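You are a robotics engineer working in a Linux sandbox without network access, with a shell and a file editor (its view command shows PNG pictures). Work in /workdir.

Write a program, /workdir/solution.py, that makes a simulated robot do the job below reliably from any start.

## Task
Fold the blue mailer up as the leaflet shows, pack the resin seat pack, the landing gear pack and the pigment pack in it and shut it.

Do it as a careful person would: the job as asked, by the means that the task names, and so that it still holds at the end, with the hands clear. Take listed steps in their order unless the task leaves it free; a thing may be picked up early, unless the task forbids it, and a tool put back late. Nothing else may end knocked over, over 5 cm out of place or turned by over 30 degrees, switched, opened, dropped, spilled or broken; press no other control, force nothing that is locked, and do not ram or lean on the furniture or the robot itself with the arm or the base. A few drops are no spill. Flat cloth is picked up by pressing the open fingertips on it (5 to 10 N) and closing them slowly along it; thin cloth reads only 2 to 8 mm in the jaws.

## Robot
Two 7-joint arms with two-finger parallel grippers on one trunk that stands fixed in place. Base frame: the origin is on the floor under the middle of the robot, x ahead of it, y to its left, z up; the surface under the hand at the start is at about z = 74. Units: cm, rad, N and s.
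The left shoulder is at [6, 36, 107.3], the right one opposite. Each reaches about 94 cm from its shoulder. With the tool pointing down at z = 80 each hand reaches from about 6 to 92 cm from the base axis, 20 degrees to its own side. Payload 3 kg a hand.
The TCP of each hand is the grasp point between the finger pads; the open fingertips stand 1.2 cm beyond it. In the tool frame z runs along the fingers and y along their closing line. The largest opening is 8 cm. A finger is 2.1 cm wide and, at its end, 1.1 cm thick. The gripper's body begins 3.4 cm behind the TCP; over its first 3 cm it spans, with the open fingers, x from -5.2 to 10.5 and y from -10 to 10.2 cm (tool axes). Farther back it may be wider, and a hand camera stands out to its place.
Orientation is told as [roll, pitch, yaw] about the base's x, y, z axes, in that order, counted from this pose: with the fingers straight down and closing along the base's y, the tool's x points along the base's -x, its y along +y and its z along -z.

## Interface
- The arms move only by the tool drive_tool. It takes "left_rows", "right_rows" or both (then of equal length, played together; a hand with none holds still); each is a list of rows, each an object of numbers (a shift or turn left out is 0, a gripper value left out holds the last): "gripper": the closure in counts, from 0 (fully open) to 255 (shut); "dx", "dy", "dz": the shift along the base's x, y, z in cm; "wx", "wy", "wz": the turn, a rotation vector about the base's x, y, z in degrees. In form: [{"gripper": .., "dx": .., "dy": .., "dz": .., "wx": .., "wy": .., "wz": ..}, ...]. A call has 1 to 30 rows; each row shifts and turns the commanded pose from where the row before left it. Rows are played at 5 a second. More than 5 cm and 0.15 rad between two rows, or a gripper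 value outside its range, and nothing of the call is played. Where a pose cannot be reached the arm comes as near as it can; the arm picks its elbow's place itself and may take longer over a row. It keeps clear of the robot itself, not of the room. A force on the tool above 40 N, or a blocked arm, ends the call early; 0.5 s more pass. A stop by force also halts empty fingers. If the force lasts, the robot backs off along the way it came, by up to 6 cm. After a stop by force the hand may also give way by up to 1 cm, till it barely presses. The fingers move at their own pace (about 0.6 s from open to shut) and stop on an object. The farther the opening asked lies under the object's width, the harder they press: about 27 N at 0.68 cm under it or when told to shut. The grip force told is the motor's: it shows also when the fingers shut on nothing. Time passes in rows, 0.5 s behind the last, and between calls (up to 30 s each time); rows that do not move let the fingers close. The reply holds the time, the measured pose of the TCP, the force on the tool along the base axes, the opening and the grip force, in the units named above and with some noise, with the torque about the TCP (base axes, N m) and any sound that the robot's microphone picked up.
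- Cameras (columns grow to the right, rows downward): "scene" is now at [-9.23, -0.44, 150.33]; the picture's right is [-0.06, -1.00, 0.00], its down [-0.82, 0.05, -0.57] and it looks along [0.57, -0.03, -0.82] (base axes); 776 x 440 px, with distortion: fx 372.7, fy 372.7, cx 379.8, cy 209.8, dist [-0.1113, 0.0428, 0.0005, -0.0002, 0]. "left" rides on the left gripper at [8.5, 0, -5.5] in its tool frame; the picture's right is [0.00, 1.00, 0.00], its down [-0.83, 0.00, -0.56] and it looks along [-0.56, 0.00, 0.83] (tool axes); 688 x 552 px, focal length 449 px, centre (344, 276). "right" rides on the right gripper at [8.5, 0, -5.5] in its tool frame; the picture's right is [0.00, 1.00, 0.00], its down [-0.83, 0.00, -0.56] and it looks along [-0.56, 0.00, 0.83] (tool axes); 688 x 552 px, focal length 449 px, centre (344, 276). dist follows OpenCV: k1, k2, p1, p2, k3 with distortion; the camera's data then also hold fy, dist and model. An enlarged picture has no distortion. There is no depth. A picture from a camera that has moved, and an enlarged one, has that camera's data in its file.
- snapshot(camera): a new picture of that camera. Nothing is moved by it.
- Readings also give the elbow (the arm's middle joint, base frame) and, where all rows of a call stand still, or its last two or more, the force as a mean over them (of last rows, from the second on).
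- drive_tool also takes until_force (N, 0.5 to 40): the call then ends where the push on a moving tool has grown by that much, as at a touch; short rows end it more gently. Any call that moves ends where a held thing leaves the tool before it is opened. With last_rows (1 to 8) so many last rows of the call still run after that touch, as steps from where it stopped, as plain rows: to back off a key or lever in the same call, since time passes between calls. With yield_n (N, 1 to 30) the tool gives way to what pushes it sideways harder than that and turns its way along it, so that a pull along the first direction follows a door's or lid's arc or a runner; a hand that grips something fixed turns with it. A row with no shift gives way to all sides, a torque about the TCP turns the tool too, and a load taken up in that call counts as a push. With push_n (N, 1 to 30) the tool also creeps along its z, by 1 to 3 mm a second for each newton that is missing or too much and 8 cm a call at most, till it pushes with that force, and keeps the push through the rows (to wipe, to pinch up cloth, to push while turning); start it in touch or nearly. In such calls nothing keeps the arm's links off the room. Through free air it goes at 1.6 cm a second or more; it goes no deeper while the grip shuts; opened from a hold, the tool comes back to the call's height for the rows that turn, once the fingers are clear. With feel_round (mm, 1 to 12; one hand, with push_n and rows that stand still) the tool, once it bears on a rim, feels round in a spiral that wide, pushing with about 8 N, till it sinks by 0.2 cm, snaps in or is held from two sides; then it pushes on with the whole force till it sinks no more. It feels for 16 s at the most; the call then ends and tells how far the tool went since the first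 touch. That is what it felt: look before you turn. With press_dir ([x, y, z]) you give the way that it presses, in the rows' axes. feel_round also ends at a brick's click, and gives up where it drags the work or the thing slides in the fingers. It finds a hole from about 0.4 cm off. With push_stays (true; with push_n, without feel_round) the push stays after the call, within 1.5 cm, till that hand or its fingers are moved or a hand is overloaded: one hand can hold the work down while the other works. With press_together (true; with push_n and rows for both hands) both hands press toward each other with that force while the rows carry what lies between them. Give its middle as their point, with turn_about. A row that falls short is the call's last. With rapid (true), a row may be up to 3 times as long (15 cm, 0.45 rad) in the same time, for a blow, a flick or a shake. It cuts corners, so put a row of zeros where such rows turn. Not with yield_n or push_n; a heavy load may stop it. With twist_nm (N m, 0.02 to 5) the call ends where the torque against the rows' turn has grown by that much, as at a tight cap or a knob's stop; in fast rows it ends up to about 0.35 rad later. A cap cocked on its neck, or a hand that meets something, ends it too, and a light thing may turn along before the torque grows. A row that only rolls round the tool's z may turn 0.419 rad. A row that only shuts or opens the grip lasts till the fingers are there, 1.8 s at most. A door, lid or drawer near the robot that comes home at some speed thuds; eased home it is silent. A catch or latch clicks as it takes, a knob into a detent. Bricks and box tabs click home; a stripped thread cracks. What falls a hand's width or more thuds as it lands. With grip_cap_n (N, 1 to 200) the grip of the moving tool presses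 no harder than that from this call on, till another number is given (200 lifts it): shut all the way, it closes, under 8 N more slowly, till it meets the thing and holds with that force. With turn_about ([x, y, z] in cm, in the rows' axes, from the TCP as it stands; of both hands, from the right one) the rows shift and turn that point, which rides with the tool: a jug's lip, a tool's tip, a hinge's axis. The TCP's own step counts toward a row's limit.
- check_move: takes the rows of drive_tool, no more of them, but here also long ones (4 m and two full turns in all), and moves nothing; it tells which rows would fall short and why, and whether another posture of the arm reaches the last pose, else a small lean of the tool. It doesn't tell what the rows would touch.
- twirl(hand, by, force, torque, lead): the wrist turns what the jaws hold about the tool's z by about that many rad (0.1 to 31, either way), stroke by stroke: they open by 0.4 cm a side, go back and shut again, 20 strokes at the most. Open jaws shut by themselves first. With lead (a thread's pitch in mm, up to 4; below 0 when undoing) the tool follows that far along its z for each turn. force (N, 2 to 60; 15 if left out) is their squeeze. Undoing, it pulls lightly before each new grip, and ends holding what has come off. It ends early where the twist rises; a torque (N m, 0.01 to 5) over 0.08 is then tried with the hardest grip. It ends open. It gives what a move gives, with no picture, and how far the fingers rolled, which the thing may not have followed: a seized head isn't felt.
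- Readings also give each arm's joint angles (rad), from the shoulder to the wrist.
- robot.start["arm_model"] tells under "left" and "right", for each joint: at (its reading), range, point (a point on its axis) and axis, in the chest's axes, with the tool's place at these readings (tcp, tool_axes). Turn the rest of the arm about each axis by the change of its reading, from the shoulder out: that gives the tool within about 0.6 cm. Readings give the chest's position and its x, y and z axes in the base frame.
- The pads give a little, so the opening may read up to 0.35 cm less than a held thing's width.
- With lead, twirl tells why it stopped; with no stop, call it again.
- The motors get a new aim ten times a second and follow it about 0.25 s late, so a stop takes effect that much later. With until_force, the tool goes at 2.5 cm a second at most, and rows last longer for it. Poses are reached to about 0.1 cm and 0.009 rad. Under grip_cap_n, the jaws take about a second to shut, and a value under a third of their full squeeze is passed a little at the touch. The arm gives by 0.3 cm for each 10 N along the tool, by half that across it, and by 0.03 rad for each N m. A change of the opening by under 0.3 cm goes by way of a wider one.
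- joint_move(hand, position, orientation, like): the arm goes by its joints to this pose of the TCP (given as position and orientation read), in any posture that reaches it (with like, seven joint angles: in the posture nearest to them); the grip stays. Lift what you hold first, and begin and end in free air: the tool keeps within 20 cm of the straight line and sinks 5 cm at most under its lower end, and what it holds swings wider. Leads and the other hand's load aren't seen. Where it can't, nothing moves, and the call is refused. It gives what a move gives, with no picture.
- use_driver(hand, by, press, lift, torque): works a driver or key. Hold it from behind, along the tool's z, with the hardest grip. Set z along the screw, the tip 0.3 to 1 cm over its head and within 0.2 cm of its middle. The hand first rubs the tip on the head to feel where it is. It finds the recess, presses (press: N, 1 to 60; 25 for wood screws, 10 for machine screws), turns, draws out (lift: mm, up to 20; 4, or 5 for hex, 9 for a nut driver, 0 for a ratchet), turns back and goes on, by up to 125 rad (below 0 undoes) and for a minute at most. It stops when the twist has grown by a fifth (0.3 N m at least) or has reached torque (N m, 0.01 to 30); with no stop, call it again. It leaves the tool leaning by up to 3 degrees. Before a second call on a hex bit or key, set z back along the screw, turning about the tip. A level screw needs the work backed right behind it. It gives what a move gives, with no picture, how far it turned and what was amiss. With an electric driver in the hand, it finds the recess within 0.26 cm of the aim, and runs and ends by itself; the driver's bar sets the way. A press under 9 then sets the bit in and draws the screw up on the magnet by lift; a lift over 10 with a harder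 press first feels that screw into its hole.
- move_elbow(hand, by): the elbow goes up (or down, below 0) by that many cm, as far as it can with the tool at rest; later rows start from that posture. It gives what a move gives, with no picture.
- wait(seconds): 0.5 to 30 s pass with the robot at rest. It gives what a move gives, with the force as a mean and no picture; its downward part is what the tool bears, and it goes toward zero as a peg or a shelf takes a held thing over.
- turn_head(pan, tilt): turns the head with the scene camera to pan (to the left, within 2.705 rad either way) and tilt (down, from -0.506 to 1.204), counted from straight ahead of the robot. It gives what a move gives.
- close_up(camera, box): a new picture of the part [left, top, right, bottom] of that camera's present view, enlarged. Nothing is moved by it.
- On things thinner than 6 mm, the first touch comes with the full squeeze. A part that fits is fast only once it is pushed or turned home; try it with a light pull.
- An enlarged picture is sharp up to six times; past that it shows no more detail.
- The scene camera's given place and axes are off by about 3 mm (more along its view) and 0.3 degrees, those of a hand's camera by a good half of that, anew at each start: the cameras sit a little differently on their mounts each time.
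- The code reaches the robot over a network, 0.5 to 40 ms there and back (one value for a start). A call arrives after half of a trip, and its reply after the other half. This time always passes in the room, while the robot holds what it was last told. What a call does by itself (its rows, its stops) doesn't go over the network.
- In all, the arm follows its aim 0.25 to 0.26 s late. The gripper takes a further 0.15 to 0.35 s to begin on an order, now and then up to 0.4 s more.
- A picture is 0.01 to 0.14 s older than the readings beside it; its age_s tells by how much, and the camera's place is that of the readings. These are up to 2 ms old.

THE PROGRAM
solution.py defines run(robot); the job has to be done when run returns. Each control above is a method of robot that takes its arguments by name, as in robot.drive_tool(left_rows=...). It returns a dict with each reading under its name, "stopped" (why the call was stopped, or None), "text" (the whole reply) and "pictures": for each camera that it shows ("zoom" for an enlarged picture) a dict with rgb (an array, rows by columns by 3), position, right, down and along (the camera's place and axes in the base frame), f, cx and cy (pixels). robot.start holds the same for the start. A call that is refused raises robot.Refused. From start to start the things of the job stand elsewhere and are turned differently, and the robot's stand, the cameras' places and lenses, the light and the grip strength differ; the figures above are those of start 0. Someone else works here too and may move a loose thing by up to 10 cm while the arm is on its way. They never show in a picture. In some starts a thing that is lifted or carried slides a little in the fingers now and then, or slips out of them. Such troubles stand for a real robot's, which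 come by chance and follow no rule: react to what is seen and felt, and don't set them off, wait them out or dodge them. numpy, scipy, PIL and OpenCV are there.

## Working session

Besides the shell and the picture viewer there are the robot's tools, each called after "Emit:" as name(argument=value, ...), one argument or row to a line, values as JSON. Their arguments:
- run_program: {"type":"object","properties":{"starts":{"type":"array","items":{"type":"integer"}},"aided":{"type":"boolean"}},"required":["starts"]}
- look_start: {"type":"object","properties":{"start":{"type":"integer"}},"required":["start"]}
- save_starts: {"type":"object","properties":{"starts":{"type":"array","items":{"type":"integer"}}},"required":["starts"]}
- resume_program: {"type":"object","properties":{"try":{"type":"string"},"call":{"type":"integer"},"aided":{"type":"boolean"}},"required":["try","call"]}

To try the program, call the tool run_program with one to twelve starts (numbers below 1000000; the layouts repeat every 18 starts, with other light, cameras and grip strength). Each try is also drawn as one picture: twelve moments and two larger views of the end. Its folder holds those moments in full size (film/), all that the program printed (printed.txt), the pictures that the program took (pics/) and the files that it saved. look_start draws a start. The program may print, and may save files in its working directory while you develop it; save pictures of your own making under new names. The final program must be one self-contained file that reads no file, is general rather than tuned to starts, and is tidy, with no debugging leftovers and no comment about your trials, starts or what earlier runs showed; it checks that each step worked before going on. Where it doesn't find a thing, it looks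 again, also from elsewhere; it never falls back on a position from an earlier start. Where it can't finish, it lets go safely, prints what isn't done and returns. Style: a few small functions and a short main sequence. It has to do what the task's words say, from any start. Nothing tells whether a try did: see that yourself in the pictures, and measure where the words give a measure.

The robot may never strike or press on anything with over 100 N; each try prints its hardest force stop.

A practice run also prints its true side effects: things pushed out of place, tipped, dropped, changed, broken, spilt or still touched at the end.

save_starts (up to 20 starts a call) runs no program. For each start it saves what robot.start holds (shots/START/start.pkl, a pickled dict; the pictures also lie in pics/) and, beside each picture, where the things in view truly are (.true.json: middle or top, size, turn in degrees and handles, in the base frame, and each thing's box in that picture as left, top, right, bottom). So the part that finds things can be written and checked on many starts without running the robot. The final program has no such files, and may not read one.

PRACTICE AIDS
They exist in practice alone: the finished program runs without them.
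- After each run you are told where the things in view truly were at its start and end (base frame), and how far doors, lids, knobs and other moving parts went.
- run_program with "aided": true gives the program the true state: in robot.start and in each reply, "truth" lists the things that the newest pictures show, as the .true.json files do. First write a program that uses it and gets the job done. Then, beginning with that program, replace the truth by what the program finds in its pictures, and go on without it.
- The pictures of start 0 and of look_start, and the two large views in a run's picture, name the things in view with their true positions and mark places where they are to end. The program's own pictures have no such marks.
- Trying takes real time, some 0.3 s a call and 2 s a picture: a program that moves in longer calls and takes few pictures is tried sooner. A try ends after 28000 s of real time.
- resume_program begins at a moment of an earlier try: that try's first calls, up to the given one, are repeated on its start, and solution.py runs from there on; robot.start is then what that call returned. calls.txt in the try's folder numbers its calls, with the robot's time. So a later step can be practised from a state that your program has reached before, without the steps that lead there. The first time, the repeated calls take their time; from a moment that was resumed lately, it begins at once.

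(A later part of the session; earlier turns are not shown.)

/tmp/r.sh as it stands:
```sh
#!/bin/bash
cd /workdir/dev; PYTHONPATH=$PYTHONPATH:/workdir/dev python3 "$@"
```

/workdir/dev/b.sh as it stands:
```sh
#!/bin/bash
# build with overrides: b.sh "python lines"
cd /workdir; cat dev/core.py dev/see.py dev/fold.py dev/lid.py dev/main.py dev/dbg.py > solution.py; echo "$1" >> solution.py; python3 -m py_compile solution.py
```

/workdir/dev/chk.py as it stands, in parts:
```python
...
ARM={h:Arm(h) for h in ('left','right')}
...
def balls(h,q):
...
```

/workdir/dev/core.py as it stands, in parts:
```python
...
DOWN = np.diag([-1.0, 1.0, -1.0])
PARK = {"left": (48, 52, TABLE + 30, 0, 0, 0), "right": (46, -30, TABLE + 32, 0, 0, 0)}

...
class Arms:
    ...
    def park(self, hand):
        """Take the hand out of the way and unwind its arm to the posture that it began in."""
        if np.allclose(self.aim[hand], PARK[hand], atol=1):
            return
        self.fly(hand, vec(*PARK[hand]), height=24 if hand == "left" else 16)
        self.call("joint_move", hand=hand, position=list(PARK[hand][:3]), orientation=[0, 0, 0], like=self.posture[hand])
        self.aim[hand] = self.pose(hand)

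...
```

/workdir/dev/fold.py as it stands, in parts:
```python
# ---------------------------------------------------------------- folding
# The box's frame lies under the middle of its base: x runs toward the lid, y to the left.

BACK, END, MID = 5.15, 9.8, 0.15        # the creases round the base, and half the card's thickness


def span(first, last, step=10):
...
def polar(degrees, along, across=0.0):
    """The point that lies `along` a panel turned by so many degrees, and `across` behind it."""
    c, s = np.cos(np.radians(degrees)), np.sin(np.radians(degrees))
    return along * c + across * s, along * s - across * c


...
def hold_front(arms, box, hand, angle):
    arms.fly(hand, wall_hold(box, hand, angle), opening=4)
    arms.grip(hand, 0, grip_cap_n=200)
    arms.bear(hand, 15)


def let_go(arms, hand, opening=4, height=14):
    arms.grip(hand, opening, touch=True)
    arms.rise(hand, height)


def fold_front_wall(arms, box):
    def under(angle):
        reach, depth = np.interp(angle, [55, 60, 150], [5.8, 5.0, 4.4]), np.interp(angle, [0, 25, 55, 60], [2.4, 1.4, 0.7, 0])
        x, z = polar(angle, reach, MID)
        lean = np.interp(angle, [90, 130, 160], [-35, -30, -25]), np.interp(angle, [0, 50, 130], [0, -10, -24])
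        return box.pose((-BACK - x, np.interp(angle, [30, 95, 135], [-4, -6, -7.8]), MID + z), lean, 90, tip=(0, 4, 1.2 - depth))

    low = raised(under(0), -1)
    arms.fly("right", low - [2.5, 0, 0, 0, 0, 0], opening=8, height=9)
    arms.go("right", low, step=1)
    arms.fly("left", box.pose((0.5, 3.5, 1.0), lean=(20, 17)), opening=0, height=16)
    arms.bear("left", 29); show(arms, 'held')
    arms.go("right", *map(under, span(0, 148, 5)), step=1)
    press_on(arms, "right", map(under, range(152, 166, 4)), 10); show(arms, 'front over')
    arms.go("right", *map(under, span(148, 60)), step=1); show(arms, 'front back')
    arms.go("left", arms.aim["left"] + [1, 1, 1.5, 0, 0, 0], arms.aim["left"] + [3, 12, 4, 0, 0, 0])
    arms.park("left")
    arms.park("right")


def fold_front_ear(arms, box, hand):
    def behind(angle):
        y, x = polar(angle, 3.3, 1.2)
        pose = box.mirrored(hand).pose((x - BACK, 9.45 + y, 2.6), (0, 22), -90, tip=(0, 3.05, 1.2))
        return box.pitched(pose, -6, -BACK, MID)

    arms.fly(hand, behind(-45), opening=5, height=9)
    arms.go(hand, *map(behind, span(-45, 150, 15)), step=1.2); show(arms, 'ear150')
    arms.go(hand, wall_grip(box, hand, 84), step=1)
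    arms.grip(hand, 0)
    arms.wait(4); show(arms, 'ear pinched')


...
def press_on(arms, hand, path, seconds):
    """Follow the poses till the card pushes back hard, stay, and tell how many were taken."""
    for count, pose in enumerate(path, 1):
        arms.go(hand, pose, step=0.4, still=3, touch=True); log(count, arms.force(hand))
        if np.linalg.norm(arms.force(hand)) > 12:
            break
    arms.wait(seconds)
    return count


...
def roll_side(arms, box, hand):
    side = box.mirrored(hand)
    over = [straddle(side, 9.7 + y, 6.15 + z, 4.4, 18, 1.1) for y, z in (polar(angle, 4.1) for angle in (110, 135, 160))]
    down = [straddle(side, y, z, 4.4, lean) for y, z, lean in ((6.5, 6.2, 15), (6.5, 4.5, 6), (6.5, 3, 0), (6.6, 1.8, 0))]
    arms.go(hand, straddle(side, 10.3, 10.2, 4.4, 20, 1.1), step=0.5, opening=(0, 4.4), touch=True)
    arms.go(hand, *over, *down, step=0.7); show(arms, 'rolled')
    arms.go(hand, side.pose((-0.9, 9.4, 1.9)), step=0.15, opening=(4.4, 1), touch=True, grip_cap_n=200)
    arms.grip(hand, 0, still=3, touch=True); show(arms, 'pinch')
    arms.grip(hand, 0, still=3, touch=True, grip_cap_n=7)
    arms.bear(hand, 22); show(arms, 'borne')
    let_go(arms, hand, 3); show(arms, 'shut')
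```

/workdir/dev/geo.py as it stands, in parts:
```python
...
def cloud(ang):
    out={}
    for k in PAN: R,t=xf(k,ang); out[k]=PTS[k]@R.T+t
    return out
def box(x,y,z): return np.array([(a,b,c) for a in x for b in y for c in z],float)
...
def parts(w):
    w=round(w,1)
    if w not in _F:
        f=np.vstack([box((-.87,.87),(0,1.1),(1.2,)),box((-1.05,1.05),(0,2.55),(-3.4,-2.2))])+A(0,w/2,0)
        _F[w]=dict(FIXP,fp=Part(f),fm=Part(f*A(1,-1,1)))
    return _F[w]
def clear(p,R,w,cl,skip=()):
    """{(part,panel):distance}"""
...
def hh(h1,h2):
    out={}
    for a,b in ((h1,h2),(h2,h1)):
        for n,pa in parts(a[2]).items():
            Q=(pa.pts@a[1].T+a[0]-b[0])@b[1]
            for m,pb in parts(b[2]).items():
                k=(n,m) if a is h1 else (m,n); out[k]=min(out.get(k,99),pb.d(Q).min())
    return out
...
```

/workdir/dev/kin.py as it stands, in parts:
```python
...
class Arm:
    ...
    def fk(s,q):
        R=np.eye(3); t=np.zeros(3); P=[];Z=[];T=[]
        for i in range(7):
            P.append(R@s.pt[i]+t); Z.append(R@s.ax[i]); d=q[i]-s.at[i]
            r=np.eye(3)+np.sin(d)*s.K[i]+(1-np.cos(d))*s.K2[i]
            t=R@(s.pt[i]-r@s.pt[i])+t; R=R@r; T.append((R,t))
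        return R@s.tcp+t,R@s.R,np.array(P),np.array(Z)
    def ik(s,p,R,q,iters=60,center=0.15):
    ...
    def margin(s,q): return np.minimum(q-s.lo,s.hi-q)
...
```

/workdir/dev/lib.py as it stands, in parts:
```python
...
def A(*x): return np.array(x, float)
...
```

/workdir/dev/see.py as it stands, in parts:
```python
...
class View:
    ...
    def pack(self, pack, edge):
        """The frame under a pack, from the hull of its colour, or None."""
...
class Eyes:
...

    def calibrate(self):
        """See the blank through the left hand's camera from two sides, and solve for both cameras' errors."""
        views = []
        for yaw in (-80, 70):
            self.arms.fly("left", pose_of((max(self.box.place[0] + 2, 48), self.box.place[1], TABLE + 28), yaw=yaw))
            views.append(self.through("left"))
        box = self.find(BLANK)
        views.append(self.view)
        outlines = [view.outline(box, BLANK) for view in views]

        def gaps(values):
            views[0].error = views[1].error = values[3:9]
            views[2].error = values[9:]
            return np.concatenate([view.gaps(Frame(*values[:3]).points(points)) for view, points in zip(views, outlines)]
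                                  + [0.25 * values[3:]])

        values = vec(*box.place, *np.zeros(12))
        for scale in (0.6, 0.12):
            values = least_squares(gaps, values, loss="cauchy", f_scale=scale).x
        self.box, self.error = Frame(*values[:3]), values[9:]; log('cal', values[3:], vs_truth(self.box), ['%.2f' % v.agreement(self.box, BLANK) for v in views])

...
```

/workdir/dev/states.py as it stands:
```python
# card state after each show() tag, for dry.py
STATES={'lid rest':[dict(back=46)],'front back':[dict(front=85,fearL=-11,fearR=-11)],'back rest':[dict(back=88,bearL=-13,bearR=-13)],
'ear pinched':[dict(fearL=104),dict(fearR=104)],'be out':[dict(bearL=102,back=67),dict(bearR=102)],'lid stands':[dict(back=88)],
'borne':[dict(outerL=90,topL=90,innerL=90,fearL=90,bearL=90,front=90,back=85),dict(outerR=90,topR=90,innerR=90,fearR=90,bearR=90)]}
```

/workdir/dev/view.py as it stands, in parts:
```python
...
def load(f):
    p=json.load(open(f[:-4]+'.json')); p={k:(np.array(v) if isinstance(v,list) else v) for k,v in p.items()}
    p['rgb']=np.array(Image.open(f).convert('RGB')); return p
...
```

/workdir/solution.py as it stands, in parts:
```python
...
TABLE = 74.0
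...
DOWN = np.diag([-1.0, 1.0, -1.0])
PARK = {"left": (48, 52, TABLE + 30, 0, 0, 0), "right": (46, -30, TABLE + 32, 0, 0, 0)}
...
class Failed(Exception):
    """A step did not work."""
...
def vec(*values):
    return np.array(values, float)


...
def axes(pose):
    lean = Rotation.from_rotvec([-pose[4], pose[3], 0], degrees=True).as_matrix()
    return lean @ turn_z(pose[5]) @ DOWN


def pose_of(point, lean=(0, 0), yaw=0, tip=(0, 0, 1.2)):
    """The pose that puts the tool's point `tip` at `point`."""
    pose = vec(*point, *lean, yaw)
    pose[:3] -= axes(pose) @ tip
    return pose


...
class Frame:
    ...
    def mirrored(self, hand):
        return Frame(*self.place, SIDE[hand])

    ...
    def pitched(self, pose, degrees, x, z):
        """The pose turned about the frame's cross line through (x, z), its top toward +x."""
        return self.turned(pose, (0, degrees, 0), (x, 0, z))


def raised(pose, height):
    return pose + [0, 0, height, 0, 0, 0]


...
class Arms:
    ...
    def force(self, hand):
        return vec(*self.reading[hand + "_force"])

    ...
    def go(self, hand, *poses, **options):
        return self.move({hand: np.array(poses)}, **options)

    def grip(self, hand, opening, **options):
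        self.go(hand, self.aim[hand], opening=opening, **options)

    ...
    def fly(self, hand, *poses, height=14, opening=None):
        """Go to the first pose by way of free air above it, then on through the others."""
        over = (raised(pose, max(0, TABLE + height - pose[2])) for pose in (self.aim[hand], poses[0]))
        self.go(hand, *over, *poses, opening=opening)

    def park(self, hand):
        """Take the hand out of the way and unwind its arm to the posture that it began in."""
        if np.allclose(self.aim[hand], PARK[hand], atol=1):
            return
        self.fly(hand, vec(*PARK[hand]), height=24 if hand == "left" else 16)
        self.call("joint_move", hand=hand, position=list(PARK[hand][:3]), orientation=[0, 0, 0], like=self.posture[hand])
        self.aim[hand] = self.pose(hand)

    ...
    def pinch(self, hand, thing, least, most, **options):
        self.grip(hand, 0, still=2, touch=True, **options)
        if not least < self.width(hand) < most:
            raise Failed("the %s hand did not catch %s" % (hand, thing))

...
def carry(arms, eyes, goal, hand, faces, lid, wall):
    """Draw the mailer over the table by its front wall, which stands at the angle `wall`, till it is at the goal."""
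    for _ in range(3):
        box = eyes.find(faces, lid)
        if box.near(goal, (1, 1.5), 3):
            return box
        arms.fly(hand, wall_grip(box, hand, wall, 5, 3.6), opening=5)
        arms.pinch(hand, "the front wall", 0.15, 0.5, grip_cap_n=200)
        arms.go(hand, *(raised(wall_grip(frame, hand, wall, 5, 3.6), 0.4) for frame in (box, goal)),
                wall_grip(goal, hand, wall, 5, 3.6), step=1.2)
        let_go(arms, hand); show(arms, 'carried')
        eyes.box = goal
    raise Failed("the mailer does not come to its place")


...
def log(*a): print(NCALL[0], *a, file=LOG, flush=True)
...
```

```bash
cd /workdir; python3 - <<'E'
import re
f=open('dev/fold.py').read()
def rp(a,b):
    global f
    assert a in f,a
    f=f.replace(a,b)
rp('''# The box's frame lies under the middle of its base: x runs toward the lid, y to the left.

BACK, END, MID = 5.15, 9.8, 0.15        # the creases round the base, and half the card's thickness

''','')
f=re.sub(r'def polar.*?\n\n\n','',f,count=1,flags=re.S)
f='\n\n'+f.rstrip()+'\n'
rp('''    arms.grip(hand, 0, grip_cap_n=200)
    arms.bear(hand, 15)''','''    arms.pinch(hand, "the front wall", 0.15, 0.5, grip_cap_n=200)
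    arms.bear(hand, 15)''')
rp('''    arms.grip(hand, 0)
    arms.wait(4); show(arms, 'ear pinched')''','''    arms.pinch(hand, "the front ear", 0.48, 1.0, grip_cap_n=200)
    arms.wait(4); show(arms, 'ear pinched')
    let_go(arms, hand, 5)''')
rp('''    arms.park("left")
    arms.park("right")
''','')
rp('''    arms.grip(hand, 0, still=3, touch=True); show(arms, 'pinch')
    arms.grip(hand, 0, still=3, touch=True, grip_cap_n=7)
    arms.bear(hand, 22); show(arms, 'borne')
    let_go(arms, hand, 3); show(arms, 'shut')
''','''    arms.pinch(hand, "the side wall", 0.6, 1.3); show(arms, 'pinch')
    clicks = arms.clicks
    arms.grip(hand, 0, still=3, touch=True, grip_cap_n=7)
    for newtons in (22, 30):
        if arms.clicks == clicks:
            arms.bear(hand, newtons); show(arms, 'borne')
    let_go(arms, hand, 3); show(arms, 'shut')
    if arms.clicks == clicks:
        raise Failed("the %s wall's tab did not click into its slot" % hand)
''')
rp('''    """Follow the poses till the card pushes back hard, stay, and tell how many were taken."""
    for count, pose in enumerate(path, 1):
        arms.go(hand, pose, step=0.4, still=3, touch=True); log(count, arms.force(hand))''','''    """Follow the poses till the card pushes back hard, and stay till the crease has set."""
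    for pose in path:
        arms.go(hand, pose, step=0.4, still=3, touch=True); log(arms.force(hand))''')
rp("    return count\n","")
open('dev/fold.py','w').write(f)
E
cat > dev/dry.py <<'E'
"""dry run of solution.py: hand-hand, arm-arm, table and joint clearances per source line. dry.py layout..."""
import sys,os,pickle,traceback,json; sys.path.insert(0,'/workdir/dev'); os.chdir('/tmp')
from chk import *
from scipy.spatial.transform import Rotation as Rot
EDGES=[28.5,44,44,30,48,46,39,28,49,39,41,46,33,39.3,39,48,47,42]
LEAF=[(73.3,18,74.4,-25),(90,2,88,-40),(90,15,91.5,-28),(70,18,60,-24),(95.6,25,92,-20),(89,10.5,88,-32),(86,9,86,-35),(80,12,68,-31),(93,33,93,-11),(87,16,84.5,-26),(90,16,86,-28),(88,11,89,-33),(78,8,76,-36),(84,13,83,-30),(73,11,71,-32),(92,22,87,-22),(85,8,90,-35),(86,18,82,-23)]
N=int(sys.argv[1]); EDGE=EDGES[N]; LF=LEAF[N]
G={}; exec(compile(open('/workdir/solution.py').read(),'solution.py','exec'),G)
S=pickle.load(open('/workdir/shots/%d/start.pkl'%N,'rb'))
T={t['name']:t for t in json.load(open('/workdir/shots/%d/pics/000_scene.true.json'%N))['things']}
Frame=G['Frame']; BOX=[Frame(*T['blue mailer']['centre'][:2],(T['blue mailer']['yaw']+180)%180-90)]
class Fake:
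    class Refused(Exception): pass
    start=S
    def __init__(s):
        s.p={h:np.array(S[h+'_position'],float) for h in ARM}; s.R={h:Rot.from_euler('xyz',S[h+'_orientation']).as_matrix()@DOWN for h in ARM}; s.w={h:8. for h in ARM}; s.q={h:np.array(S[h+'_joint angles']) for h in ARM}; s.t=0; s.n=0
    def read(s):
        r={'stopped':None,'text':'','truth':[],'pictures':{},'heard':None}; s.n+=1
        for h in ARM: r.update({h+'_position':s.p[h].copy(),h+'_orientation':Rot.from_matrix(s.R[h]@DOWN).as_euler('xyz'),h+'_force':[0,0,0.],h+'_width':5,h+'_joint angles':s.q[h]})
        return r
    def drive_tool(s,left_rows=None,right_rows=None,**k):
        rows={'left':left_rows,'right':right_rows}; n=len(left_rows or right_rows); bad={}; s.t+=n*.2+.5
        transit=any(x.name in('fly','rise','park') for x in traceback.extract_stack())
        def note(k,v,lim,txt):
            if v<lim and v<bad.get(k,(99,))[0]: bad[k]=(v,txt)
        for i in range(n):
            for h,rs in rows.items():
                if not rs: continue
                r=rs[i]; d=A(*[r.get(c,0) for c in('dx','dy','dz')]); w=A(*[r.get(c,0) for c in('wx','wy','wz')])
                assert np.linalg.norm(d)<=5 and np.linalg.norm(w)<=8.59,(d,w)
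                s.p[h]=s.p[h]+d; s.R[h]=Rot.from_rotvec(w,degrees=True).as_matrix()@s.R[h]
                if 'gripper' in r: s.w[h]=8*(1-r['gripper']/255)
                s.q[h],e=ARM[h].ik(s.p[h],s.R[h],s.q[h],10,0.03); m=ARM[h].margin(s.q[h])
                note(h[0]+'j',m.min()-(e>.3)*e,.1,'j%d'%(m.argmin()+1))
                if h=='right': note('elbow',ARM[h].fk(s.q[h])[2][3][1]+48,3,'')
                z={n_:(pa.v@s.R[h][2]+s.p[h][2]-74).min() for n_,pa in parts(s.w[h]).items() if n_ not in('fp','fm') and (pa.v@s.R[h][0]+s.p[h][0]).max()>EDGE}
                if z: note(h[0]+'table',min(z.values()),.7,min(z,key=z.get))
                P0=np.vstack([pa.pts for pa in parts(s.w[h]).values()])@s.R[h].T+s.p[h]; P=P0[(P0[:,1]<LF[1]+1)&(P0[:,1]>LF[3]-1)&(P0[:,2]<106)]
                if len(P): note(h[0]+'leaf',(np.interp(P[:,1],[LF[3],LF[1]],[LF[2],LF[0]])+(P[:,2]-74)*.15-P[:,0]).min(),2.5,'')
                if transit:
                    b=BOX[0]; d=clear((s.p[h]-b.origin)@b.axes,b.axes.T@s.R[h],s.w[h],CL[0],(('all','table'),('f','base'),('f','innerR'),('f','innerL')))
                    k=min(d,key=d.get); note(h[0]+'card',d[k],.5,'/'.join(k)+' row %d/%d'%(i,n))
            if i%2 and i<n-1: continue
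            hs=[(s.p[h],s.R[h],s.w[h]) for h in ARM]
            if np.linalg.norm(hs[0][0]-hs[1][0])<38:
                d=hh(*hs); k=min(d,key=d.get); note('hh',d[k],1.2,'/'.join(k))
                b={h:balls(h,s.q[h]) for h in ARM}; bl,br=b['left'],b['right']
                note('arm',(np.linalg.norm(bl[:,None,:3]-br[None,:,:3],axis=2)-bl[:,3,None]-br[None,:,3]).min(),2.5,'aa')
                for h,o in(('left','right'),('right','left')):
                    P=np.vstack([pa.pts for k,pa in parts(s.w[o]).items() if k!='link6'])@s.R[o].T+s.p[o]
                    note('arm',(np.linalg.norm(b[h][:,None,:3]-P[None],axis=2)-b[h][:,3,None]).min(),2.5,h[0]+'arm')
        if bad:
            f=[x for x in traceback.extract_stack() if x.filename=='solution.py' and x.name not in('move','go','call','_counted','run','attempt','grip','fly','rise','play','clear')]
            print(N,'/'.join('%s:%d'%(x.name,x.lineno) for x in f[-2:]),' '.join('%s %.1f %s;'%(k,*v) for k,v in bad.items()))
        return s.read()
    def joint_move(s,hand,position,orientation,like=None):
        s.p[hand]=np.array(position); s.R[hand]=Rot.from_euler('xyz',orientation).as_matrix()@DOWN; s.q[hand],_=ARM[hand].ik(s.p[hand],s.R[hand],like,40,.03); s.t+=2; return s.read()
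    def wait(s,seconds): s.t+=seconds; return s.read()
    def __getattr__(s,n): return lambda **k: s.read()
def bear(s,h,n): s.go(h,G['raised'](s.aim[h],-.3)); s.clicks+=1
G['Arms'].bear=bear
G['Arms'].pinch=lambda s,h,t,a,b,**k: s.grip(h,(a+b)/2)
E=G['Eyes']; PACKED=set(); EY=[]
def begin(s):
    EY.append(s); s.edge=EDGE; s.box=BOX[0]; s.arms.clear()
    for p in s.calibration_poses(): s.arms.fly('left',p)
def find(s,*a): s.arms.clear(); BOX[0]=s.box; return s.box
def pack_in(s,view,pack): return BOX[0] if pack.name in PACKED else Frame(*T[pack.name]['centre'][:2],(T[pack.name]['yaw']+90)%180-90)
E.begin=begin; E.find=find; E.pack_in=pack_in; E.lid_angle=lambda s:46; E.look=lambda s:None
class V:
    def gaps(s,p): return [1,1,-1]
E.through=lambda s,h:V()
ANG={}; CL=[cloud(ANG)]
exec(open('/workdir/dev/states.py').read())
def show(arms,tag,*a):
    if tag=='stowed': PACKED.add(G['PACKS'][len(PACKED)].name)
    if tag=='slid': BOX[0]=EY[0].box
    if STATES.get(tag): ANG.update(STATES[tag].pop(0)); CL[0]=cloud(ANG)
G['show']=show; G['SHOW'][0]=False
_c=G['let_go']
def lg(arms,hand,*a):
    f=sys._getframe(1)
    if f.f_code.co_name=='carry': BOX[0]=f.f_locals['goal']
    _c(arms,hand,*a)
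G['let_go']=lg
f=Fake(); G['run'](f); print(N,'calls',f.n,'time',round(f.t))
E
sed -n 1,35p dev/geo.py
python3 - <<'E'
s=open('/workdir/dev/see.py').read()
s=s.replace('''        for yaw in (-80, 70):
            self.arms.fly("left", pose_of((max(self.box.place[0] + 2, 48), self.box.place[1], TABLE + 28), yaw=yaw))
''','''        for pose in self.calibration_poses():
            self.arms.fly("left", pose)
''').replace('''    def calibrate(self):''','''    def calibration_poses(self):
        return [pose_of((max(self.box.place[0] + 2, 48), self.box.place[1], TABLE + 28), yaw=yaw) for yaw in (-80, 70)]

    def calibrate(self):''')
open('/workdir/dev/see.py','w').write(s)
E
nproc
```

```text
import numpy as np, cv2
from scipy.spatial import ConvexHull
from lib import A,RX,RY,RZ,rot,unit,DOWN,frame
def mir(p): return [(x,-y) for x,y in p]
def sym(p): return p+mir(p)[::-1]
EAR=[(5.4,9.45),(5.4,13.7),(5.8,14.1),(9.1,14.1),(10.6,11.6),(10.72,9.45)]
WING=[(11.2,8.7),(11.25,9.2),(11.65,10.2),(12.2,11.0),(13.1,11.9),(14.2,12.8),(15.3,13.55),(18.4,13.55),(20.1,8.7)]
PAN={'base':(None,None,None,sym([(-5.15,9.8),(5.15,9.8)])),
 'front':('base',A(-5.15,0,.15),A(0,1,0),sym([(-10.95,9.5),(-5.15,9.5)])),
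 'back':('base',A(5.15,0,.15),A(0,-1,0),sym([(5.15,9.5),(10.95,9.5)])),
 'lid':('back',A(10.95,0,.15),A(0,-1,0),sym([(10.95,8.75),(20.85,8.75)])),
 'flap':('lid',A(20.85,0,.15),A(0,-1,0),sym([(20.85,8.3),(24,8.3),(25.3,7.7),(26,6.2)]))}
for s,n in ((1,'L'),(-1,'R')):
    m=lambda p:[(x,s*y) for x,y in p]; ax=A(s,0,0)
    PAN['fear'+n]=('front',A(0,s*9.45,.15),ax,m([(-x,y) for x,y in EAR]))
    PAN['bear'+n]=('back',A(0,s*9.45,.15),ax,m(EAR))
    PAN['wing'+n]=('lid',A(0,s*8.7,.15),ax,m(WING))
    PAN['outer'+n]=('base',A(0,s*9.8,.15),ax,m([(-5.3,9.8),(5.3,9.8),(5.3,15.65),(-5.3,15.65)]))
    PAN['top'+n]=('outer'+n,A(0,s*15.65,.15),ax,m([(-4.85,15.65),(4.85,15.65),(4.85,16.35),(-4.85,16.35)]))
    PAN['inner'+n]=('top'+n,A(0,s*16.35,.15),ax,m([(-4.85,16.35),(4.85,16.35),(4.55,21.8),(.9,21.8),(.8,22.1),(-.8,22.1),(-.9,21.8),(-4.55,21.8)]))
def sample(poly,h=.45):
    p=np.array(poly,np.float32); out=[]
    for a,b in zip(p,np.roll(p,-1,0)):
        n=int(np.linalg.norm(b-a)/.3)+1; out+=[a+(b-a)*k/n for k in range(n)]
    for x in np.arange(p[:,0].min(),p[:,0].max(),h*1.5):
        for y in np.arange(p[:,1].min(),p[:,1].max(),h*1.5):
            if cv2.pointPolygonTest(p,(float(x),float(y)),False)>0: out.append((x,y))
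    o=np.array(out,float); return np.c_[o,np.full(len(o),.15)]
PTS={k:sample(v[3]) for k,v in PAN.items()}
def xf(name,ang):
    par,piv,ax,_=PAN[name]
    if par is None: return np.eye(3),np.zeros(3)
    R,t=xf(par,ang); r=rot(ax,ang.get(name,0)); return R@r,R@(piv-r@piv)+t
def on(name,ang,x,y,z=0.0):
    R,t=xf(name,ang); return R@A(x,y,z)+t
2
```

```bash
cd /workdir; cat >> dev/states.py <<'E'
STATES.update({'flap free':[dict(flap=65)],'wing free':[dict(wingL=100),dict(wingR=100)],'lid pressed':[dict(back=90,lid=90,flap=88)]})
E
dev/b.sh ""; time (python3 dev/dry.py 13 & python3 dev/dry.py 0; wait) 2>&1 | sort -s -k1,1n
```

```text
0 stand_front:799/fold_front_wall:507 rtable -2.5 body;
0 stand_front:799/fold_front_wall:508 rtable -2.5 body;
0 stand_front:799/fold_front_wall:509 hh -0.2 body/body; lcard 0.4 body/bearL row 15/16;
0 stand_front:799/fold_front_wall:510 hh -0.3 body/body;
0 stand_front:799/fold_front_wall:511 rtable -1.5 body; hh -0.5 body/body; arm 1.7 larm;
0 stand_front:799/fold_front_wall:513 arm 1.7 larm; hh 0.2 body/fm;
0 stand_back:805/fold_back_wall:570 lcard 0.3 body/flap row 14/15;
0 form_left:812/hold_front:489 rcard 0.4 body/fearR row 23/24;
0 form_left:813/fold_front_ear:523 lj -6.0 j4;
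0 form_left:813/fold_front_ear:524 lj 0.0 j4;
0 form_left:818/roll_side:641 arm -0.6 aa;
0 form_left:818/roll_side:642 arm -0.5 aa;
0 form_left:818/roll_side:643 arm -0.1 aa;
0 form_left:818/roll_side:645 arm -0.1 aa;
0 form_left:818/roll_side:648 arm -0.1 aa;
0 roll_side:649/let_go:495 arm -0.1 aa;
0 roll_side:649/let_go:496 arm 0.3 aa;
0 form_right:824/hold_front:489 lcard 0.3 fp/topL row 19/20;
0 carry:738/park:200 elbow -1.3 ;
0 put_in:837/stow:768 rcard -0.4 body/lid row 5/12;
0 put_in:836/pick:754 rj 0.1 j4;
0 put_in:836/pick:758 rj 0.1 j4;
0 put_in:837/stow:768 rj 0.1 j4;
0 fold_flap_and_left_wing:844/hold_front:489 rcard 0.3 fm/topR row 21/22;
0 fold_flap_and_left_wing:845/fold_flap:666 lcard -0.2 body/flap row 18/19; arm 2.2 aa;
0 fold_flap_and_left_wing:845/fold_flap:667 arm 2.2 aa;
0 fold_flap_and_left_wing:845/fold_flap:668 arm 1.2 aa;
0 fold_flap_and_left_wing:845/fold_flap:670 arm -1.0 aa;
0 fold_flap_and_left_wing:845/fold_flap:672 arm -0.5 aa;
0 fold_right_wing:855/hold_wall:693 lj 0.1 j4; lcard 0.3 body/wingL row 7/8;
0 fold_right_wing:858/let_go:496 lcard 0.5 body/wingL row 0/5;
The mailer is folded, packed and shut.
0 calls 257 time 641
The mailer is folded, packed and shut.
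13 stand_front:799/fold_front_wall:507 rtable -2.5 body;
13 stand_front:799/fold_front_wall:508 rtable -2.5 body;
13 stand_front:799/fold_front_wall:509 hh -0.2 body/body; lcard 0.4 body/bearL row 14/15;
13 stand_front:799/fold_front_wall:510 hh -0.3 body/body;
13 stand_front:799/fold_front_wall:511 rtable -1.5 body; hh -0.5 body/body; arm 1.6 larm;
13 stand_front:799/fold_front_wall:513 arm 1.7 larm; hh 0.2 body/fm;
13 stand_back:805/fold_back_wall:570 lcard 0.3 body/flap row 14/15;
13 form_left:812/hold_front:489 rcard 0.4 body/fearR row 23/24;
13 form_left:813/fold_front_ear:523 lj -5.1 j4;
13 form_left:813/fold_front_ear:524 lj 0.0 j4;
13 form_left:818/roll_side:641 arm -0.5 aa;
13 form_left:818/roll_side:642 arm -0.4 aa;
13 form_left:818/roll_side:643 arm -0.1 aa;
13 form_left:818/roll_side:645 arm -0.1 aa;
13 form_left:818/roll_side:648 arm -0.1 aa;
13 roll_side:649/let_go:495 arm -0.1 aa;
13 roll_side:649/let_go:496 arm 0.3 aa;
13 form_right:824/hold_front:489 lcard 0.3 fp/topL row 19/20;
13 carry:738/park:200 elbow -1.5 ;
13 put_in:837/stow:768 rcard 0.2 body/lid row 10/17;
13 put_in:837/stow:768 rcard -0.2 body/lid row 8/14;
13 put_in:837/stow:768 rcard -0.7 body/wingR row 5/11;
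13 fold_flap_and_left_wing:844/hold_front:489 rcard 0.3 fm/topR row 21/22;
13 fold_flap_and_left_wing:845/fold_flap:666 lcard -0.2 body/flap row 18/19; arm 2.3 aa;
13 fold_flap_and_left_wing:845/fold_flap:667 arm 2.3 aa;
13 fold_flap_and_left_wing:845/fold_flap:668 arm 1.1 aa;
13 fold_flap_and_left_wing:845/fold_flap:670 arm -1.2 aa;
13 fold_flap_and_left_wing:845/fold_flap:672 arm -0.7 aa;
13 fold_right_wing:855/hold_wall:693 lcard 0.3 body/wingL row 7/8;
13 fold_right_wing:858/let_go:496 lcard 0.5 body/wingL row 0/5;
13 calls 257 time 636
real	0m28.871s
user	0m49.248s
sys	0m3.552s
```

```bash
cd /workdir; grep -A4 "^def wall_hold" runs/072*/solution.py runs/075*/solution.py runs/080*/solution.py | cut -c1-170; grep -n "RANGE =" solution.py; sed -n '523p;524p;641p;642p;666p;668p;670p;672p;738p;768p' solution.py | cut -c1-170; cat dev/kin.py
```

```text
runs/072_start13/solution.py:def wall_hold(box, hand, angle):
runs/072_start13/solution.py-    """The grip on the front wall that leaves the most room for the other hand."""
runs/072_start13/solution.py-    pose = box.mirrored(hand).pose((-BACK, 5.7, 3.8), lean=(0, 35), yaw=-90)
runs/072_start13/solution.py-    return box.pitched(pose, angle - 90, -BACK, MID)
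runs/072_start13/solution.py-
--
runs/075_start13/solution.py:def wall_hold(box, hand, angle):
runs/075_start13/solution.py-    """The grip on the front wall that leaves the most room for the other hand."""
runs/075_start13/solution.py-    pose = box.mirrored(hand).pose((-BACK, 5.7, 4.4), lean=(0, 41), yaw=-90)
runs/075_start13/solution.py-    return box.pitched(pose, angle - 90, -BACK, MID)
runs/075_start13/solution.py-
--
runs/080_start13/solution.py:def wall_hold(box, hand, angle):
runs/080_start13/solution.py-    """The grip on the front wall that leaves the most room for the other hand."""
runs/080_start13/solution.py-    pose = box.mirrored(hand).pose((-BACK, 5.7, 4.4), lean=(0, 41), yaw=-90)
runs/080_start13/solution.py-    return box.pitched(pose, angle - 90, -BACK, MID)
runs/080_start13/solution.py-
953:RANGE = {'left': [[-2.86, 2.86], [-1.73, 1.73], [-2.86, 2.86], [0.1, 3.04], [-2.86, 2.86], [-0.58, 3.12], [-3.65, 2.08]], 'right': [[-2.86, 2.86], [-1.73, 1.73], [-2.86, 2.86], [0.1, 3.04], [-2.86, 2.86], [-0.58, 3.12], [-3.65, 2.08]]}
    arms.fly(hand, behind(-45), opening=5, height=9)
    arms.go(hand, *map(behind, span(-45, 150, 15)), step=1.2); show(arms, 'ear150')
    arms.go(hand, *over, *down, step=0.7); show(arms, 'rolled')
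    arms.go(hand, side.pose((-0.9, 9.4, 1.9)), step=0.15, opening=(4.4, 1), touch=True, grip_cap_n=200)
    arms.fly("left", palm(0, FLAP + 6), palm(0, FLAP + 0.3), opening=5, height=28); show(arms, 'over flap')
    arms.go("left", *(palm(0, FLAP, lean) for lean in span(0, 32)), step=1); show(arms, 'flap bent')
    arms.go("left", palm(2.4, 4.0), palm(2.4, 0.7), palm(2.4, 0.7, 28), step=0.8); show(arms, 'palm leant')
    arms.go("left", palm(2.4, 0.7), palm(2.4, 10), step=2); show(arms, 'flap free')
        box = eyes.find(faces, lid)
    arms.fly("right", at(9.5), height=9.5); show(arms, 'over box')
import numpy as np, pickle
from scipy.spatial.transform import Rotation as Rot
_S=pickle.load(open('/workdir/shots/0/start.pkl','rb'))
def skew(a): return np.array([[0,-a[2],a[1]],[a[2],0,-a[0]],[-a[1],a[0],0]])
class Arm:
    def __init__(s,hand,start=_S):
        m=start['arm_model'][hand]; o=np.array(start['chest position'])
        s.at=np.array(m['at']); s.lo,s.hi=np.array(m['range']).T
        s.pt=np.array(m['point'])+o; ax=np.array(m['axis']); s.ax=ax/np.linalg.norm(ax,axis=1)[:,None]
        s.tcp=np.array(m['tcp'])+o; s.R=np.array(m['tool_axes']).T
        s.K=[skew(a) for a in s.ax]; s.K2=[k@k for k in s.K]; s.hand=hand
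    def fk(s,q):
        R=np.eye(3); t=np.zeros(3); P=[];Z=[];T=[]
        for i in range(7):
            P.append(R@s.pt[i]+t); Z.append(R@s.ax[i]); d=q[i]-s.at[i]
            r=np.eye(3)+np.sin(d)*s.K[i]+(1-np.cos(d))*s.K2[i]
            t=R@(s.pt[i]-r@s.pt[i])+t; R=R@r; T.append((R,t))
        return R@s.tcp+t,R@s.R,np.array(P),np.array(Z)
    def ik(s,p,R,q,iters=60,center=0.15):
        q=np.array(q,float); mid=(s.lo+s.hi)/2; half=(s.hi-s.lo)/2
        for it in range(iters):
            p0,R0,P,Z=s.fk(q)
            e=np.r_[(p-p0)/20,Rot.from_matrix(R@R0.T).as_rotvec()]
            J=np.vstack([np.cross(Z,p0-P).T/20,Z.T])
            n=np.linalg.norm(e); e=e*min(1,.4/max(n,1e-9))
            Ji=J.T@np.linalg.inv(J@J.T+1e-3*np.eye(6))
            u=(q-mid)/half
            dq=Ji@e+(np.eye(7)-Ji@J)@(-center*u**5*(it<iters-8))
            q=np.clip(q+dq,s.lo,s.hi)
        p0,R0,_,_=s.fk(q)
        return q,np.linalg.norm(p-p0)+20*np.linalg.norm(Rot.from_matrix(R@R0.T).as_rotvec())
    def margin(s,q): return np.minimum(q-s.lo,s.hi-q)
    def best(s,p,R,n=6):
        rng=np.random.default_rng(0); out=[]
        for k in range(n):
            q,e=s.ik(p,R,s.at+(k>0)*rng.normal(0,1,7)*[.5,.3,.6,.2,1,.5,1.5])
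            out.append((e if e>.3 else -s.margin(q).min(),q))
        return min(out,key=lambda x:x[0])
```

```bash
cd /workdir; cat > /tmp/a.py <<'E'
from chk import *
G={}; exec(open('/workdir/solution.py').read().split('LOG = open')[0],G); G['show']=G['log']=lambda *a:None; globals().update({k:v for k,v in G.items() if not k.startswith('__')})
def behind(box,hand,angle):
    y, x = polar(angle, 3.3, 1.2)
    pose = box.mirrored(hand).pose((x - BACK, 9.45 + y, 2.6), (0, 22), -90, tip=(0, 3.05, 1.2))
    return box.pitched(pose, -6, -BACK, MID)
for bx in (49,51,53):
    box=Frame(bx,27,14); b=behind(box,'left',-45); print(b.round(1))
    P=vec(*PARK['left']); a=ARM['left']; q=a.ik(P[:3],axes(P),a.at,100,.03)[0]; print(q.round(2))
    for A_,B_ in ((P,raised(b,83-b[2])),(raised(b,83-b[2]),b)):
      for s in np.linspace(0,1,7)[1:]:
        x=A_+(B_-A_)*s; q,e=a.ik(x[:3],axes(x),q,40,.03); print('   ',x.round(0),q.round(2),round(e,1))
E
/tmp/r.sh /tmp/a.py
```

```text
[ 34.9  35.2  77.  -10.9  20.  -77.2]
[-0.04 -0.27 -0.32  2.44 -0.1   0.97 -0.29]
    [ 46.  49. 100.  -2.   3. -13.] [ 0.01 -0.32 -0.35  2.58 -0.06  0.85 -0.51] 0.0
    [ 44.  46.  97.  -4.   7. -26.] [ 0.07 -0.36 -0.39  2.72 -0.01  0.73 -0.75] 0.0
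    [ 41.  44.  94.  -5.  10. -39.] [ 0.15 -0.38 -0.46  2.85  0.06  0.59 -1.  ] 0.0
    [ 39.  41.  90.  -7.  13. -51.] [ 0.28 -0.36 -0.56  2.97  0.16  0.43 -1.29] 0.0
    [ 37.  38.  86.  -9.  17. -64.] [ 0.56 -0.33 -0.75  3.04  0.4   0.24 -1.69] 1.5
    [ 35.  35.  83. -11.  20. -77.] [ 1.21 -0.36 -1.26  3.04  0.89  0.02 -2.3 ] 2.8
    [ 35.  35.  82. -11.  20. -77.] [ 1.4  -0.39 -1.44  3.04  1.01 -0.04 -2.43] 0.2
    [ 35.  35.  81. -11.  20. -77.] [ 1.54 -0.46 -1.59  3.02  1.06 -0.11 -2.5 ] 0.0
    [ 35.  35.  80. -11.  20. -77.] [ 1.63 -0.54 -1.7   3.    1.07 -0.18 -2.56] 0.0
    [ 35.  35.  79. -11.  20. -77.] [ 1.69 -0.62 -1.79  2.98  1.05 -0.26 -2.58] 0.0
    [ 35.  35.  78. -11.  20. -77.] [ 1.73 -0.68 -1.86  2.97  1.   -0.32 -2.58] 0.0
    [ 35.  35.  77. -11.  20. -77.] [ 1.77 -0.73 -1.92  2.97  0.94 -0.36 -2.56] 0.0
[ 36.9  35.2  77.  -10.9  20.  -77.2]
[-0.04 -0.27 -0.32  2.44 -0.1   0.97 -0.29]
    [ 46.  49. 100.  -2.   3. -13.] [ 0.01 -0.31 -0.35  2.58 -0.05  0.85 -0.51] 0.0
    [ 44.  46.  97.  -4.   7. -26.] [ 0.07 -0.34 -0.39  2.71  0.01  0.72 -0.75] 0.0
    [ 42.  44.  94.  -5.  10. -39.] [ 0.16 -0.34 -0.45  2.82  0.08  0.58 -1.02] 0.0
    [ 41.  41.  90.  -7.  13. -51.] [ 0.31 -0.32 -0.55  2.93  0.22  0.43 -1.33] 0.0
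    [ 39.  38.  86.  -9.  17. -64.] [ 0.62 -0.27 -0.77  3.    0.51  0.26 -1.75] 0.0
    [ 37.  35.  83. -11.  20. -77.] [ 1.33 -0.3  -1.34  2.99  1.02  0.07 -2.39] 0.0
    [ 37.  35.  82. -11.  20. -77.] [ 1.52 -0.34 -1.52  2.96  1.11  0.02 -2.49] 0.0
    [ 37.  35.  81. -11.  20. -77.] [ 1.65 -0.4  -1.66  2.94  1.15 -0.05 -2.56] 0.0
    [ 37.  35.  80. -11.  20. -77.] [ 1.73 -0.49 -1.76  2.93  1.16 -0.13 -2.61] 0.0
    [ 37.  35.  79. -11.  20. -77.] [ 1.77 -0.58 -1.83  2.91  1.13 -0.2  -2.63] 0.0
    [ 37.  35.  78. -11.  20. -77.] [ 1.8  -0.65 -1.88  2.91  1.08 -0.27 -2.62] 0.0
    [ 37.  35.  77. -11.  20. -77.] [ 1.83 -0.71 -1.94  2.9   1.02 -0.32 -2.6 ] 0.0
[ 38.9  35.2  77.  -10.9  20.  -77.2]
[-0.04 -0.27 -0.32  2.44 -0.1   0.97 -0.29]
    [ 46.  49. 100.  -2.   3. -13.] [ 0.01 -0.3  -0.35  2.57 -0.05  0.85 -0.51] 0.0
    [ 45.  46.  97.  -4.   7. -26.] [ 0.08 -0.31 -0.39  2.69  0.02  0.72 -0.76] 0.0
    [ 43.  44.  94.  -5.  10. -39.] [ 0.17 -0.31 -0.45  2.79  0.11  0.58 -1.03] 0.0
    [ 42.  41.  90.  -7.  13. -51.] [ 0.32 -0.27 -0.54  2.89  0.28  0.43 -1.36] 0.0
    [ 40.  38.  86.  -9.  17. -64.] [ 0.64 -0.2  -0.74  2.93  0.64  0.28 -1.84] 0.0
    [ 39.  35.  83. -11.  20. -77.] [ 1.2  -0.05 -1.14  2.88  1.35  0.3  -2.6 ] 0.0
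    [ 39.  35.  82. -11.  20. -77.] [ 1.22  0.06 -1.14  2.85  1.49  0.39 -2.7 ] 0.0
    [ 39.  35.  81. -11.  20. -77.] [ 1.2   0.16 -1.11  2.83  1.59  0.47 -2.77] 0.0
    [ 39.  35.  80. -11.  20. -77.] [ 1.16  0.24 -1.06  2.82  1.66  0.53 -2.81] 0.0
    [ 39.  35.  79. -11.  20. -77.] [ 1.13  0.31 -1.02  2.8   1.72  0.58 -2.85] 0.0
    [ 39.  35.  78. -11.  20. -77.] [ 1.11  0.37 -0.99  2.79  1.77  0.62 -2.88] 0.0
    [ 39.  35.  77. -11.  20. -77.] [ 1.08  0.42 -0.96  2.77  1.82  0.66 -2.91] 0.0
```

```bash
cd /workdir; python3 - <<'E'
s=open('/workdir/dev/dry.py').read()
s=s.replace("G={}; exec(compile(open('/workdir/solution.py').read(),'solution.py','exec'),G)","""SRC=open('/workdir/solution.py').read()
for a in sys.argv[2:]:
    a,b=a.split('=>'); assert a in SRC,a; SRC=SRC.replace(a,b)
G={}; exec(compile(SRC,'solution.py','exec'),G)""")
s=s.replace("            print(N,'/'.join(","            if any(x.name=='fold_front_wall' for x in f) and not os.environ.get('ALL'): bad={k:v for k,v in bad.items() if k not in('rtable','hh','arm','lcard')}\n            bad={k:v for k,v in bad.items() if not(k.endswith('card') and v[0]>.2)}\n            if bad: print(N,'/'.join(")
s=s.replace("f=Fake(); G['run'](f)","G['print']=lambda *a:None if 'is folded' in a[0] else print(*a)\nf=Fake(); G['run'](f)")
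open('/workdir/dev/dry.py','w').write(s)
E
(python3 dev/dry.py 3 "Frame(max(49, eyes.edge + 8), 27, 14)=>Frame(52,27,14)" "Frame(max(45, eyes.edge + 8), 17, 0)=>Frame(49,17,14)" > /tmp/d1 &  python3 dev/dry.py 8  "Frame(max(45, eyes.edge + 8), 17, 0)=>Frame(57,17,14)" > /tmp/d2; wait); cat /tmp/d1 /tmp/d2
```

```text
Traceback (most recent call last):
  File "/workdir/dev/dry.py", line 92, in <module>
    f=Fake(); G['run'](f); print(N,'calls',f.n,'time',round(f.t))
              ~~~~~~~~^^^
  File "solution.py", line 974, in run
    try: _run(robot)
         ~~~~^^^^^^^
  File "solution.py", line 905, in run
    log('STEP', name, state(arms, eyes))
    ~~~^^^^^^^^^^^^^^^^^^^^^^^^^^^^^^^^^
  File "solution.py", line 926, in log
    def log(*a): print(NCALL[0], *a, file=LOG, flush=True)
                 ~~~~~^^^^^^^^^^^^^^^^^^^^^^^^^^^^^^^^^^^^
TypeError: <lambda>() got an unexpected keyword argument 'file'
Traceback (most recent call last):
  File "/workdir/dev/dry.py", line 92, in <module>
    f=Fake(); G['run'](f); print(N,'calls',f.n,'time',round(f.t))
              ~~~~~~~~^^^
  File "solution.py", line 974, in run
    try: _run(robot)
         ~~~~^^^^^^^
  File "solution.py", line 905, in run
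    log('STEP', name, state(arms, eyes))
    ~~~^^^^^^^^^^^^^^^^^^^^^^^^^^^^^^^^^
  File "solution.py", line 926, in log
    def log(*a): print(NCALL[0], *a, file=LOG, flush=True)
                 ~~~~~^^^^^^^^^^^^^^^^^^^^^^^^^^^^^^^^^^^^
TypeError: <lambda>() got an unexpected keyword argument 'file'
```

```bash
cd /workdir; sed -i "s/G\['print'\]=lambda \*a:None if 'is folded' in a\[0\] else print(\*a)/G['log']=lambda *a:None; G['print']=lambda *a:None if 'is folded' in a[0] else print(*a)/" dev/dry.py
(python3 dev/dry.py 3 "Frame(max(49, eyes.edge + 8), 27, 14)=>Frame(52,27,14)" "Frame(max(45, eyes.edge + 8), 17, 0)=>Frame(49,17,14)" > /tmp/d1 &  python3 dev/dry.py 8  "Frame(max(45, eyes.edge + 8), 17, 0)=>Frame(57,17,14)" > /tmp/d2; wait); cat /tmp/d1 /tmp/d2
```

```text
3 stand_back:804/hold_side:560 rleaf 0.5 ;
3 stand_back:804/hold_side:561 rleaf 0.4 ;
3 stand_back:807 rleaf 1.0 ;
3 form_left:811/park:200 rleaf 2.0 ;
3 form_left:813/fold_front_ear:523 lj 0.1 j4;
3 form_left:818/roll_side:641 arm -1.0 aa;
3 form_left:818/roll_side:642 arm -0.8 aa;
3 form_left:818/roll_side:643 arm -0.4 aa;
3 form_left:818/roll_side:645 arm -0.4 aa;
3 form_left:818/roll_side:648 arm -0.4 aa;
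3 roll_side:649/let_go:495 arm -0.4 aa;
3 roll_side:649/let_go:496 arm -0.2 aa;
3 form_right:825/fold_back_ear:595 rleaf -4.5 ;
3 form_right:825/fold_back_ear:596 rleaf -5.1 ;
3 form_right:825/fold_back_ear:597 rleaf -2.7 ;
3 form_right:827/raise_side:624 rleaf -1.4 ;
3 form_right:827/raise_side:626 rleaf -1.1 ;
3 form_right:827/raise_side:628 rleaf -0.3 ;
3 carry:738/park:200 elbow -1.0 ;
3 fold_flap_and_left_wing:845/fold_flap:666 lcard -0.2 body/flap row 16/17;
3 fold_flap_and_left_wing:845/fold_flap:670 arm 0.9 aa;
3 fold_flap_and_left_wing:845/fold_flap:672 arm 1.2 aa;
3 fold_right_wing:856/fold_wing:681 rleaf -12.0 ;
3 fold_right_wing:856/fold_wing:682 rleaf -8.9 ;
3 fold_right_wing:856/fold_wing:683 rleaf -4.8 ;
3 fold_right_wing:856/fold_wing:684 rleaf -4.5 ;
3 fold_right_wing:856/fold_wing:685 rleaf -3.8 ;
3 fold_right_wing:856/fold_wing:686 rleaf -3.5 ;
3 fold_right_wing:856/fold_wing:688 rleaf -3.5 ;
3 fold_right_wing:856/fold_wing:689 rleaf -6.8 ;
3 fold_right_wing:857 rleaf -6.3 ;
3 calls 257 time 638
8 form_left:818/roll_side:641 arm -0.7 aa;
8 form_left:818/roll_side:642 arm -0.5 aa;
8 form_left:818/roll_side:643 arm -0.1 aa;
8 form_left:818/roll_side:645 arm -0.1 aa;
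8 form_left:818/roll_side:648 arm -0.1 aa;
8 roll_side:649/let_go:495 arm -0.1 aa;
8 roll_side:649/let_go:496 arm -0.0 aa;
8 form_left:819/let_go:496 arm 1.9 aa;
8 carry:738/park:200 elbow -1.0 ;
8 fold_flap_and_left_wing:845/fold_flap:666 lcard -0.2 body/flap row 16/17;
8 fold_flap_and_left_wing:845/fold_flap:670 arm 0.9 aa;
8 fold_flap_and_left_wing:845/fold_flap:672 arm 1.2 aa;
8 calls 257 time 638
```

```bash
cd /workdir; python3 - <<'E'
c=open('/workdir/dev/core.py').read()
c=c.replace('''PARK = {"left": (48, 52, TABLE + 30, 0, 0, 0), "right": (46, -30, TABLE + 32, 0, 0, 0)}''','''PARK = {"left": (50, 54, TABLE + 30, 0, 0, 0), "right": (46, -30, TABLE + 32, 0, 0, 0)}''')
c=c.replace('''self.fly(hand, vec(*PARK[hand]), height=24 if hand == "left" else 16)''','''self.fly(hand, vec(*PARK[hand]) + (0, 12 * (hand == "right"), 0, 0, 0, 0), height=24 if hand == "left" else 16)''')
open('/workdir/dev/core.py','w').write(c)
E
dev/b.sh ""; W="Frame(max(49, eyes.edge + 8), 27, 14)"; P="Frame(max(45, eyes.edge + 8), 17, 0)"; H="5.7, 4.4), lean=(0, 41)"
(python3 dev/dry.py 3 "$W=>Frame(51,32,8)" "$P=>Frame(45,24,0)" "$H=>5.7,3.8),lean=(0,35)" > /tmp/d1 &  python3 dev/dry.py 3  "$W=>Frame(51,29,0)" "$P=>Frame(47,28,10)" > /tmp/d2; wait); cat /tmp/d1 /tmp/d2; cat /tmp/b.py | head -20
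```

```text
3 form_left:818/roll_side:641 arm 1.8 aa;
3 form_left:818/roll_side:642 arm 2.0 aa;
3 form_left:818/roll_side:643 arm 2.4 aa;
3 form_left:818/roll_side:645 arm 2.4 aa;
3 roll_side:649/let_go:496 arm 2.1 aa;
3 form_right:825/fold_back_ear:595 rleaf -0.2 ;
3 form_right:825/fold_back_ear:596 rleaf -0.8 ;
3 form_right:825/fold_back_ear:597 rleaf 1.5 ;
3 fold_flap_and_left_wing:845/fold_flap:666 lcard -0.2 body/flap row 18/19;
3 fold_flap_and_left_wing:845/fold_flap:668 arm -1.4 aa;
3 fold_flap_and_left_wing:845/fold_flap:670 arm -3.6 aa;
3 fold_flap_and_left_wing:845/fold_flap:672 arm -2.0 aa;
3 fold_right_wing:855/hold_wall:693 lj 0.1 j4;
3 fold_right_wing:856/fold_wing:681 rleaf 1.3 ;
3 fold_right_wing:858/let_go:496 lj 0.1 j4;
3 shut:862/park:200 lj 0.1 j4;
3 calls 257 time 635
3 form_left:818/roll_side:641 arm -0.8 aa;
3 form_left:818/roll_side:642 arm -0.6 aa;
3 form_left:818/roll_side:643 arm -0.2 aa;
3 form_left:818/roll_side:645 arm -0.2 aa;
3 form_left:818/roll_side:648 arm -0.2 aa;
3 roll_side:649/let_go:495 arm -0.2 aa;
3 roll_side:649/let_go:496 arm -0.5 aa;
3 form_left:819/let_go:495 arm 2.2 aa;
3 form_left:819/let_go:496 arm 1.5 aa;
3 form_right:825/fold_back_ear:595 rleaf 1.7 ;
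3 form_right:825/fold_back_ear:596 rleaf 1.1 ;
3 fold_flap_and_left_wing:845/fold_flap:666 lcard -0.2 body/flap row 17/18;
3 fold_flap_and_left_wing:845/fold_flap:668 arm 1.1 aa;
3 fold_flap_and_left_wing:845/fold_flap:670 arm -1.1 aa;
3 fold_flap_and_left_wing:845/fold_flap:672 arm -0.3 aa;
3 fold_right_wing:855/hold_wall:693 lj 0.1 j4;
3 fold_right_wing:856/fold_wing:681 rleaf -4.9 ;
3 fold_right_wing:856/fold_wing:682 rleaf -2.1 ;
3 fold_right_wing:856/fold_wing:683 rleaf 1.9 ;
3 fold_right_wing:856/fold_wing:684 rleaf 2.1 ;
3 fold_right_wing:856/fold_wing:689 rleaf 0.2 ;
3 fold_right_wing:857 rleaf 0.8 ;
3 fold_right_wing:858/let_go:496 lj 0.1 j4;
3 shut:862/park:200 lj 0.1 j4;
3 calls 257 time 636
import sys; sys.path.insert(0,'/workdir/dev')
from view import *
out=[]
for s in range(18):
    p=load('/workdir/shots/%d/pics/000_scene.png'%s)
    im=rect(p,(0,0,74),(0,-1,0),(-1,0,0),(-55,45),(-100,-22),2.7,False).copy()
    for x in range(30,100,10):
        v=int((100-x)*2.7); cv2.line(im,(0,v),(8,v),(255,0,0),1); cv2.putText(im,str(x),(9,v+3),0,.3,(255,0,0))
    for y in range(-40,60,20):
        u=int((55-y)*2.7); cv2.line(im,(u,0),(u,6),(255,0,0),1); cv2.putText(im,str(y),(u-6,15),0,.3,(255,0,0))
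    cv2.putText(im,str(s),(250,205),0,.45,(255,255,0))
    out.append(im[:210,:270])
Image.fromarray(np.vstack([np.hstack(out[i:i+6]) for i in (0,6,12)])).save('/workdir/pics/s.png')
```

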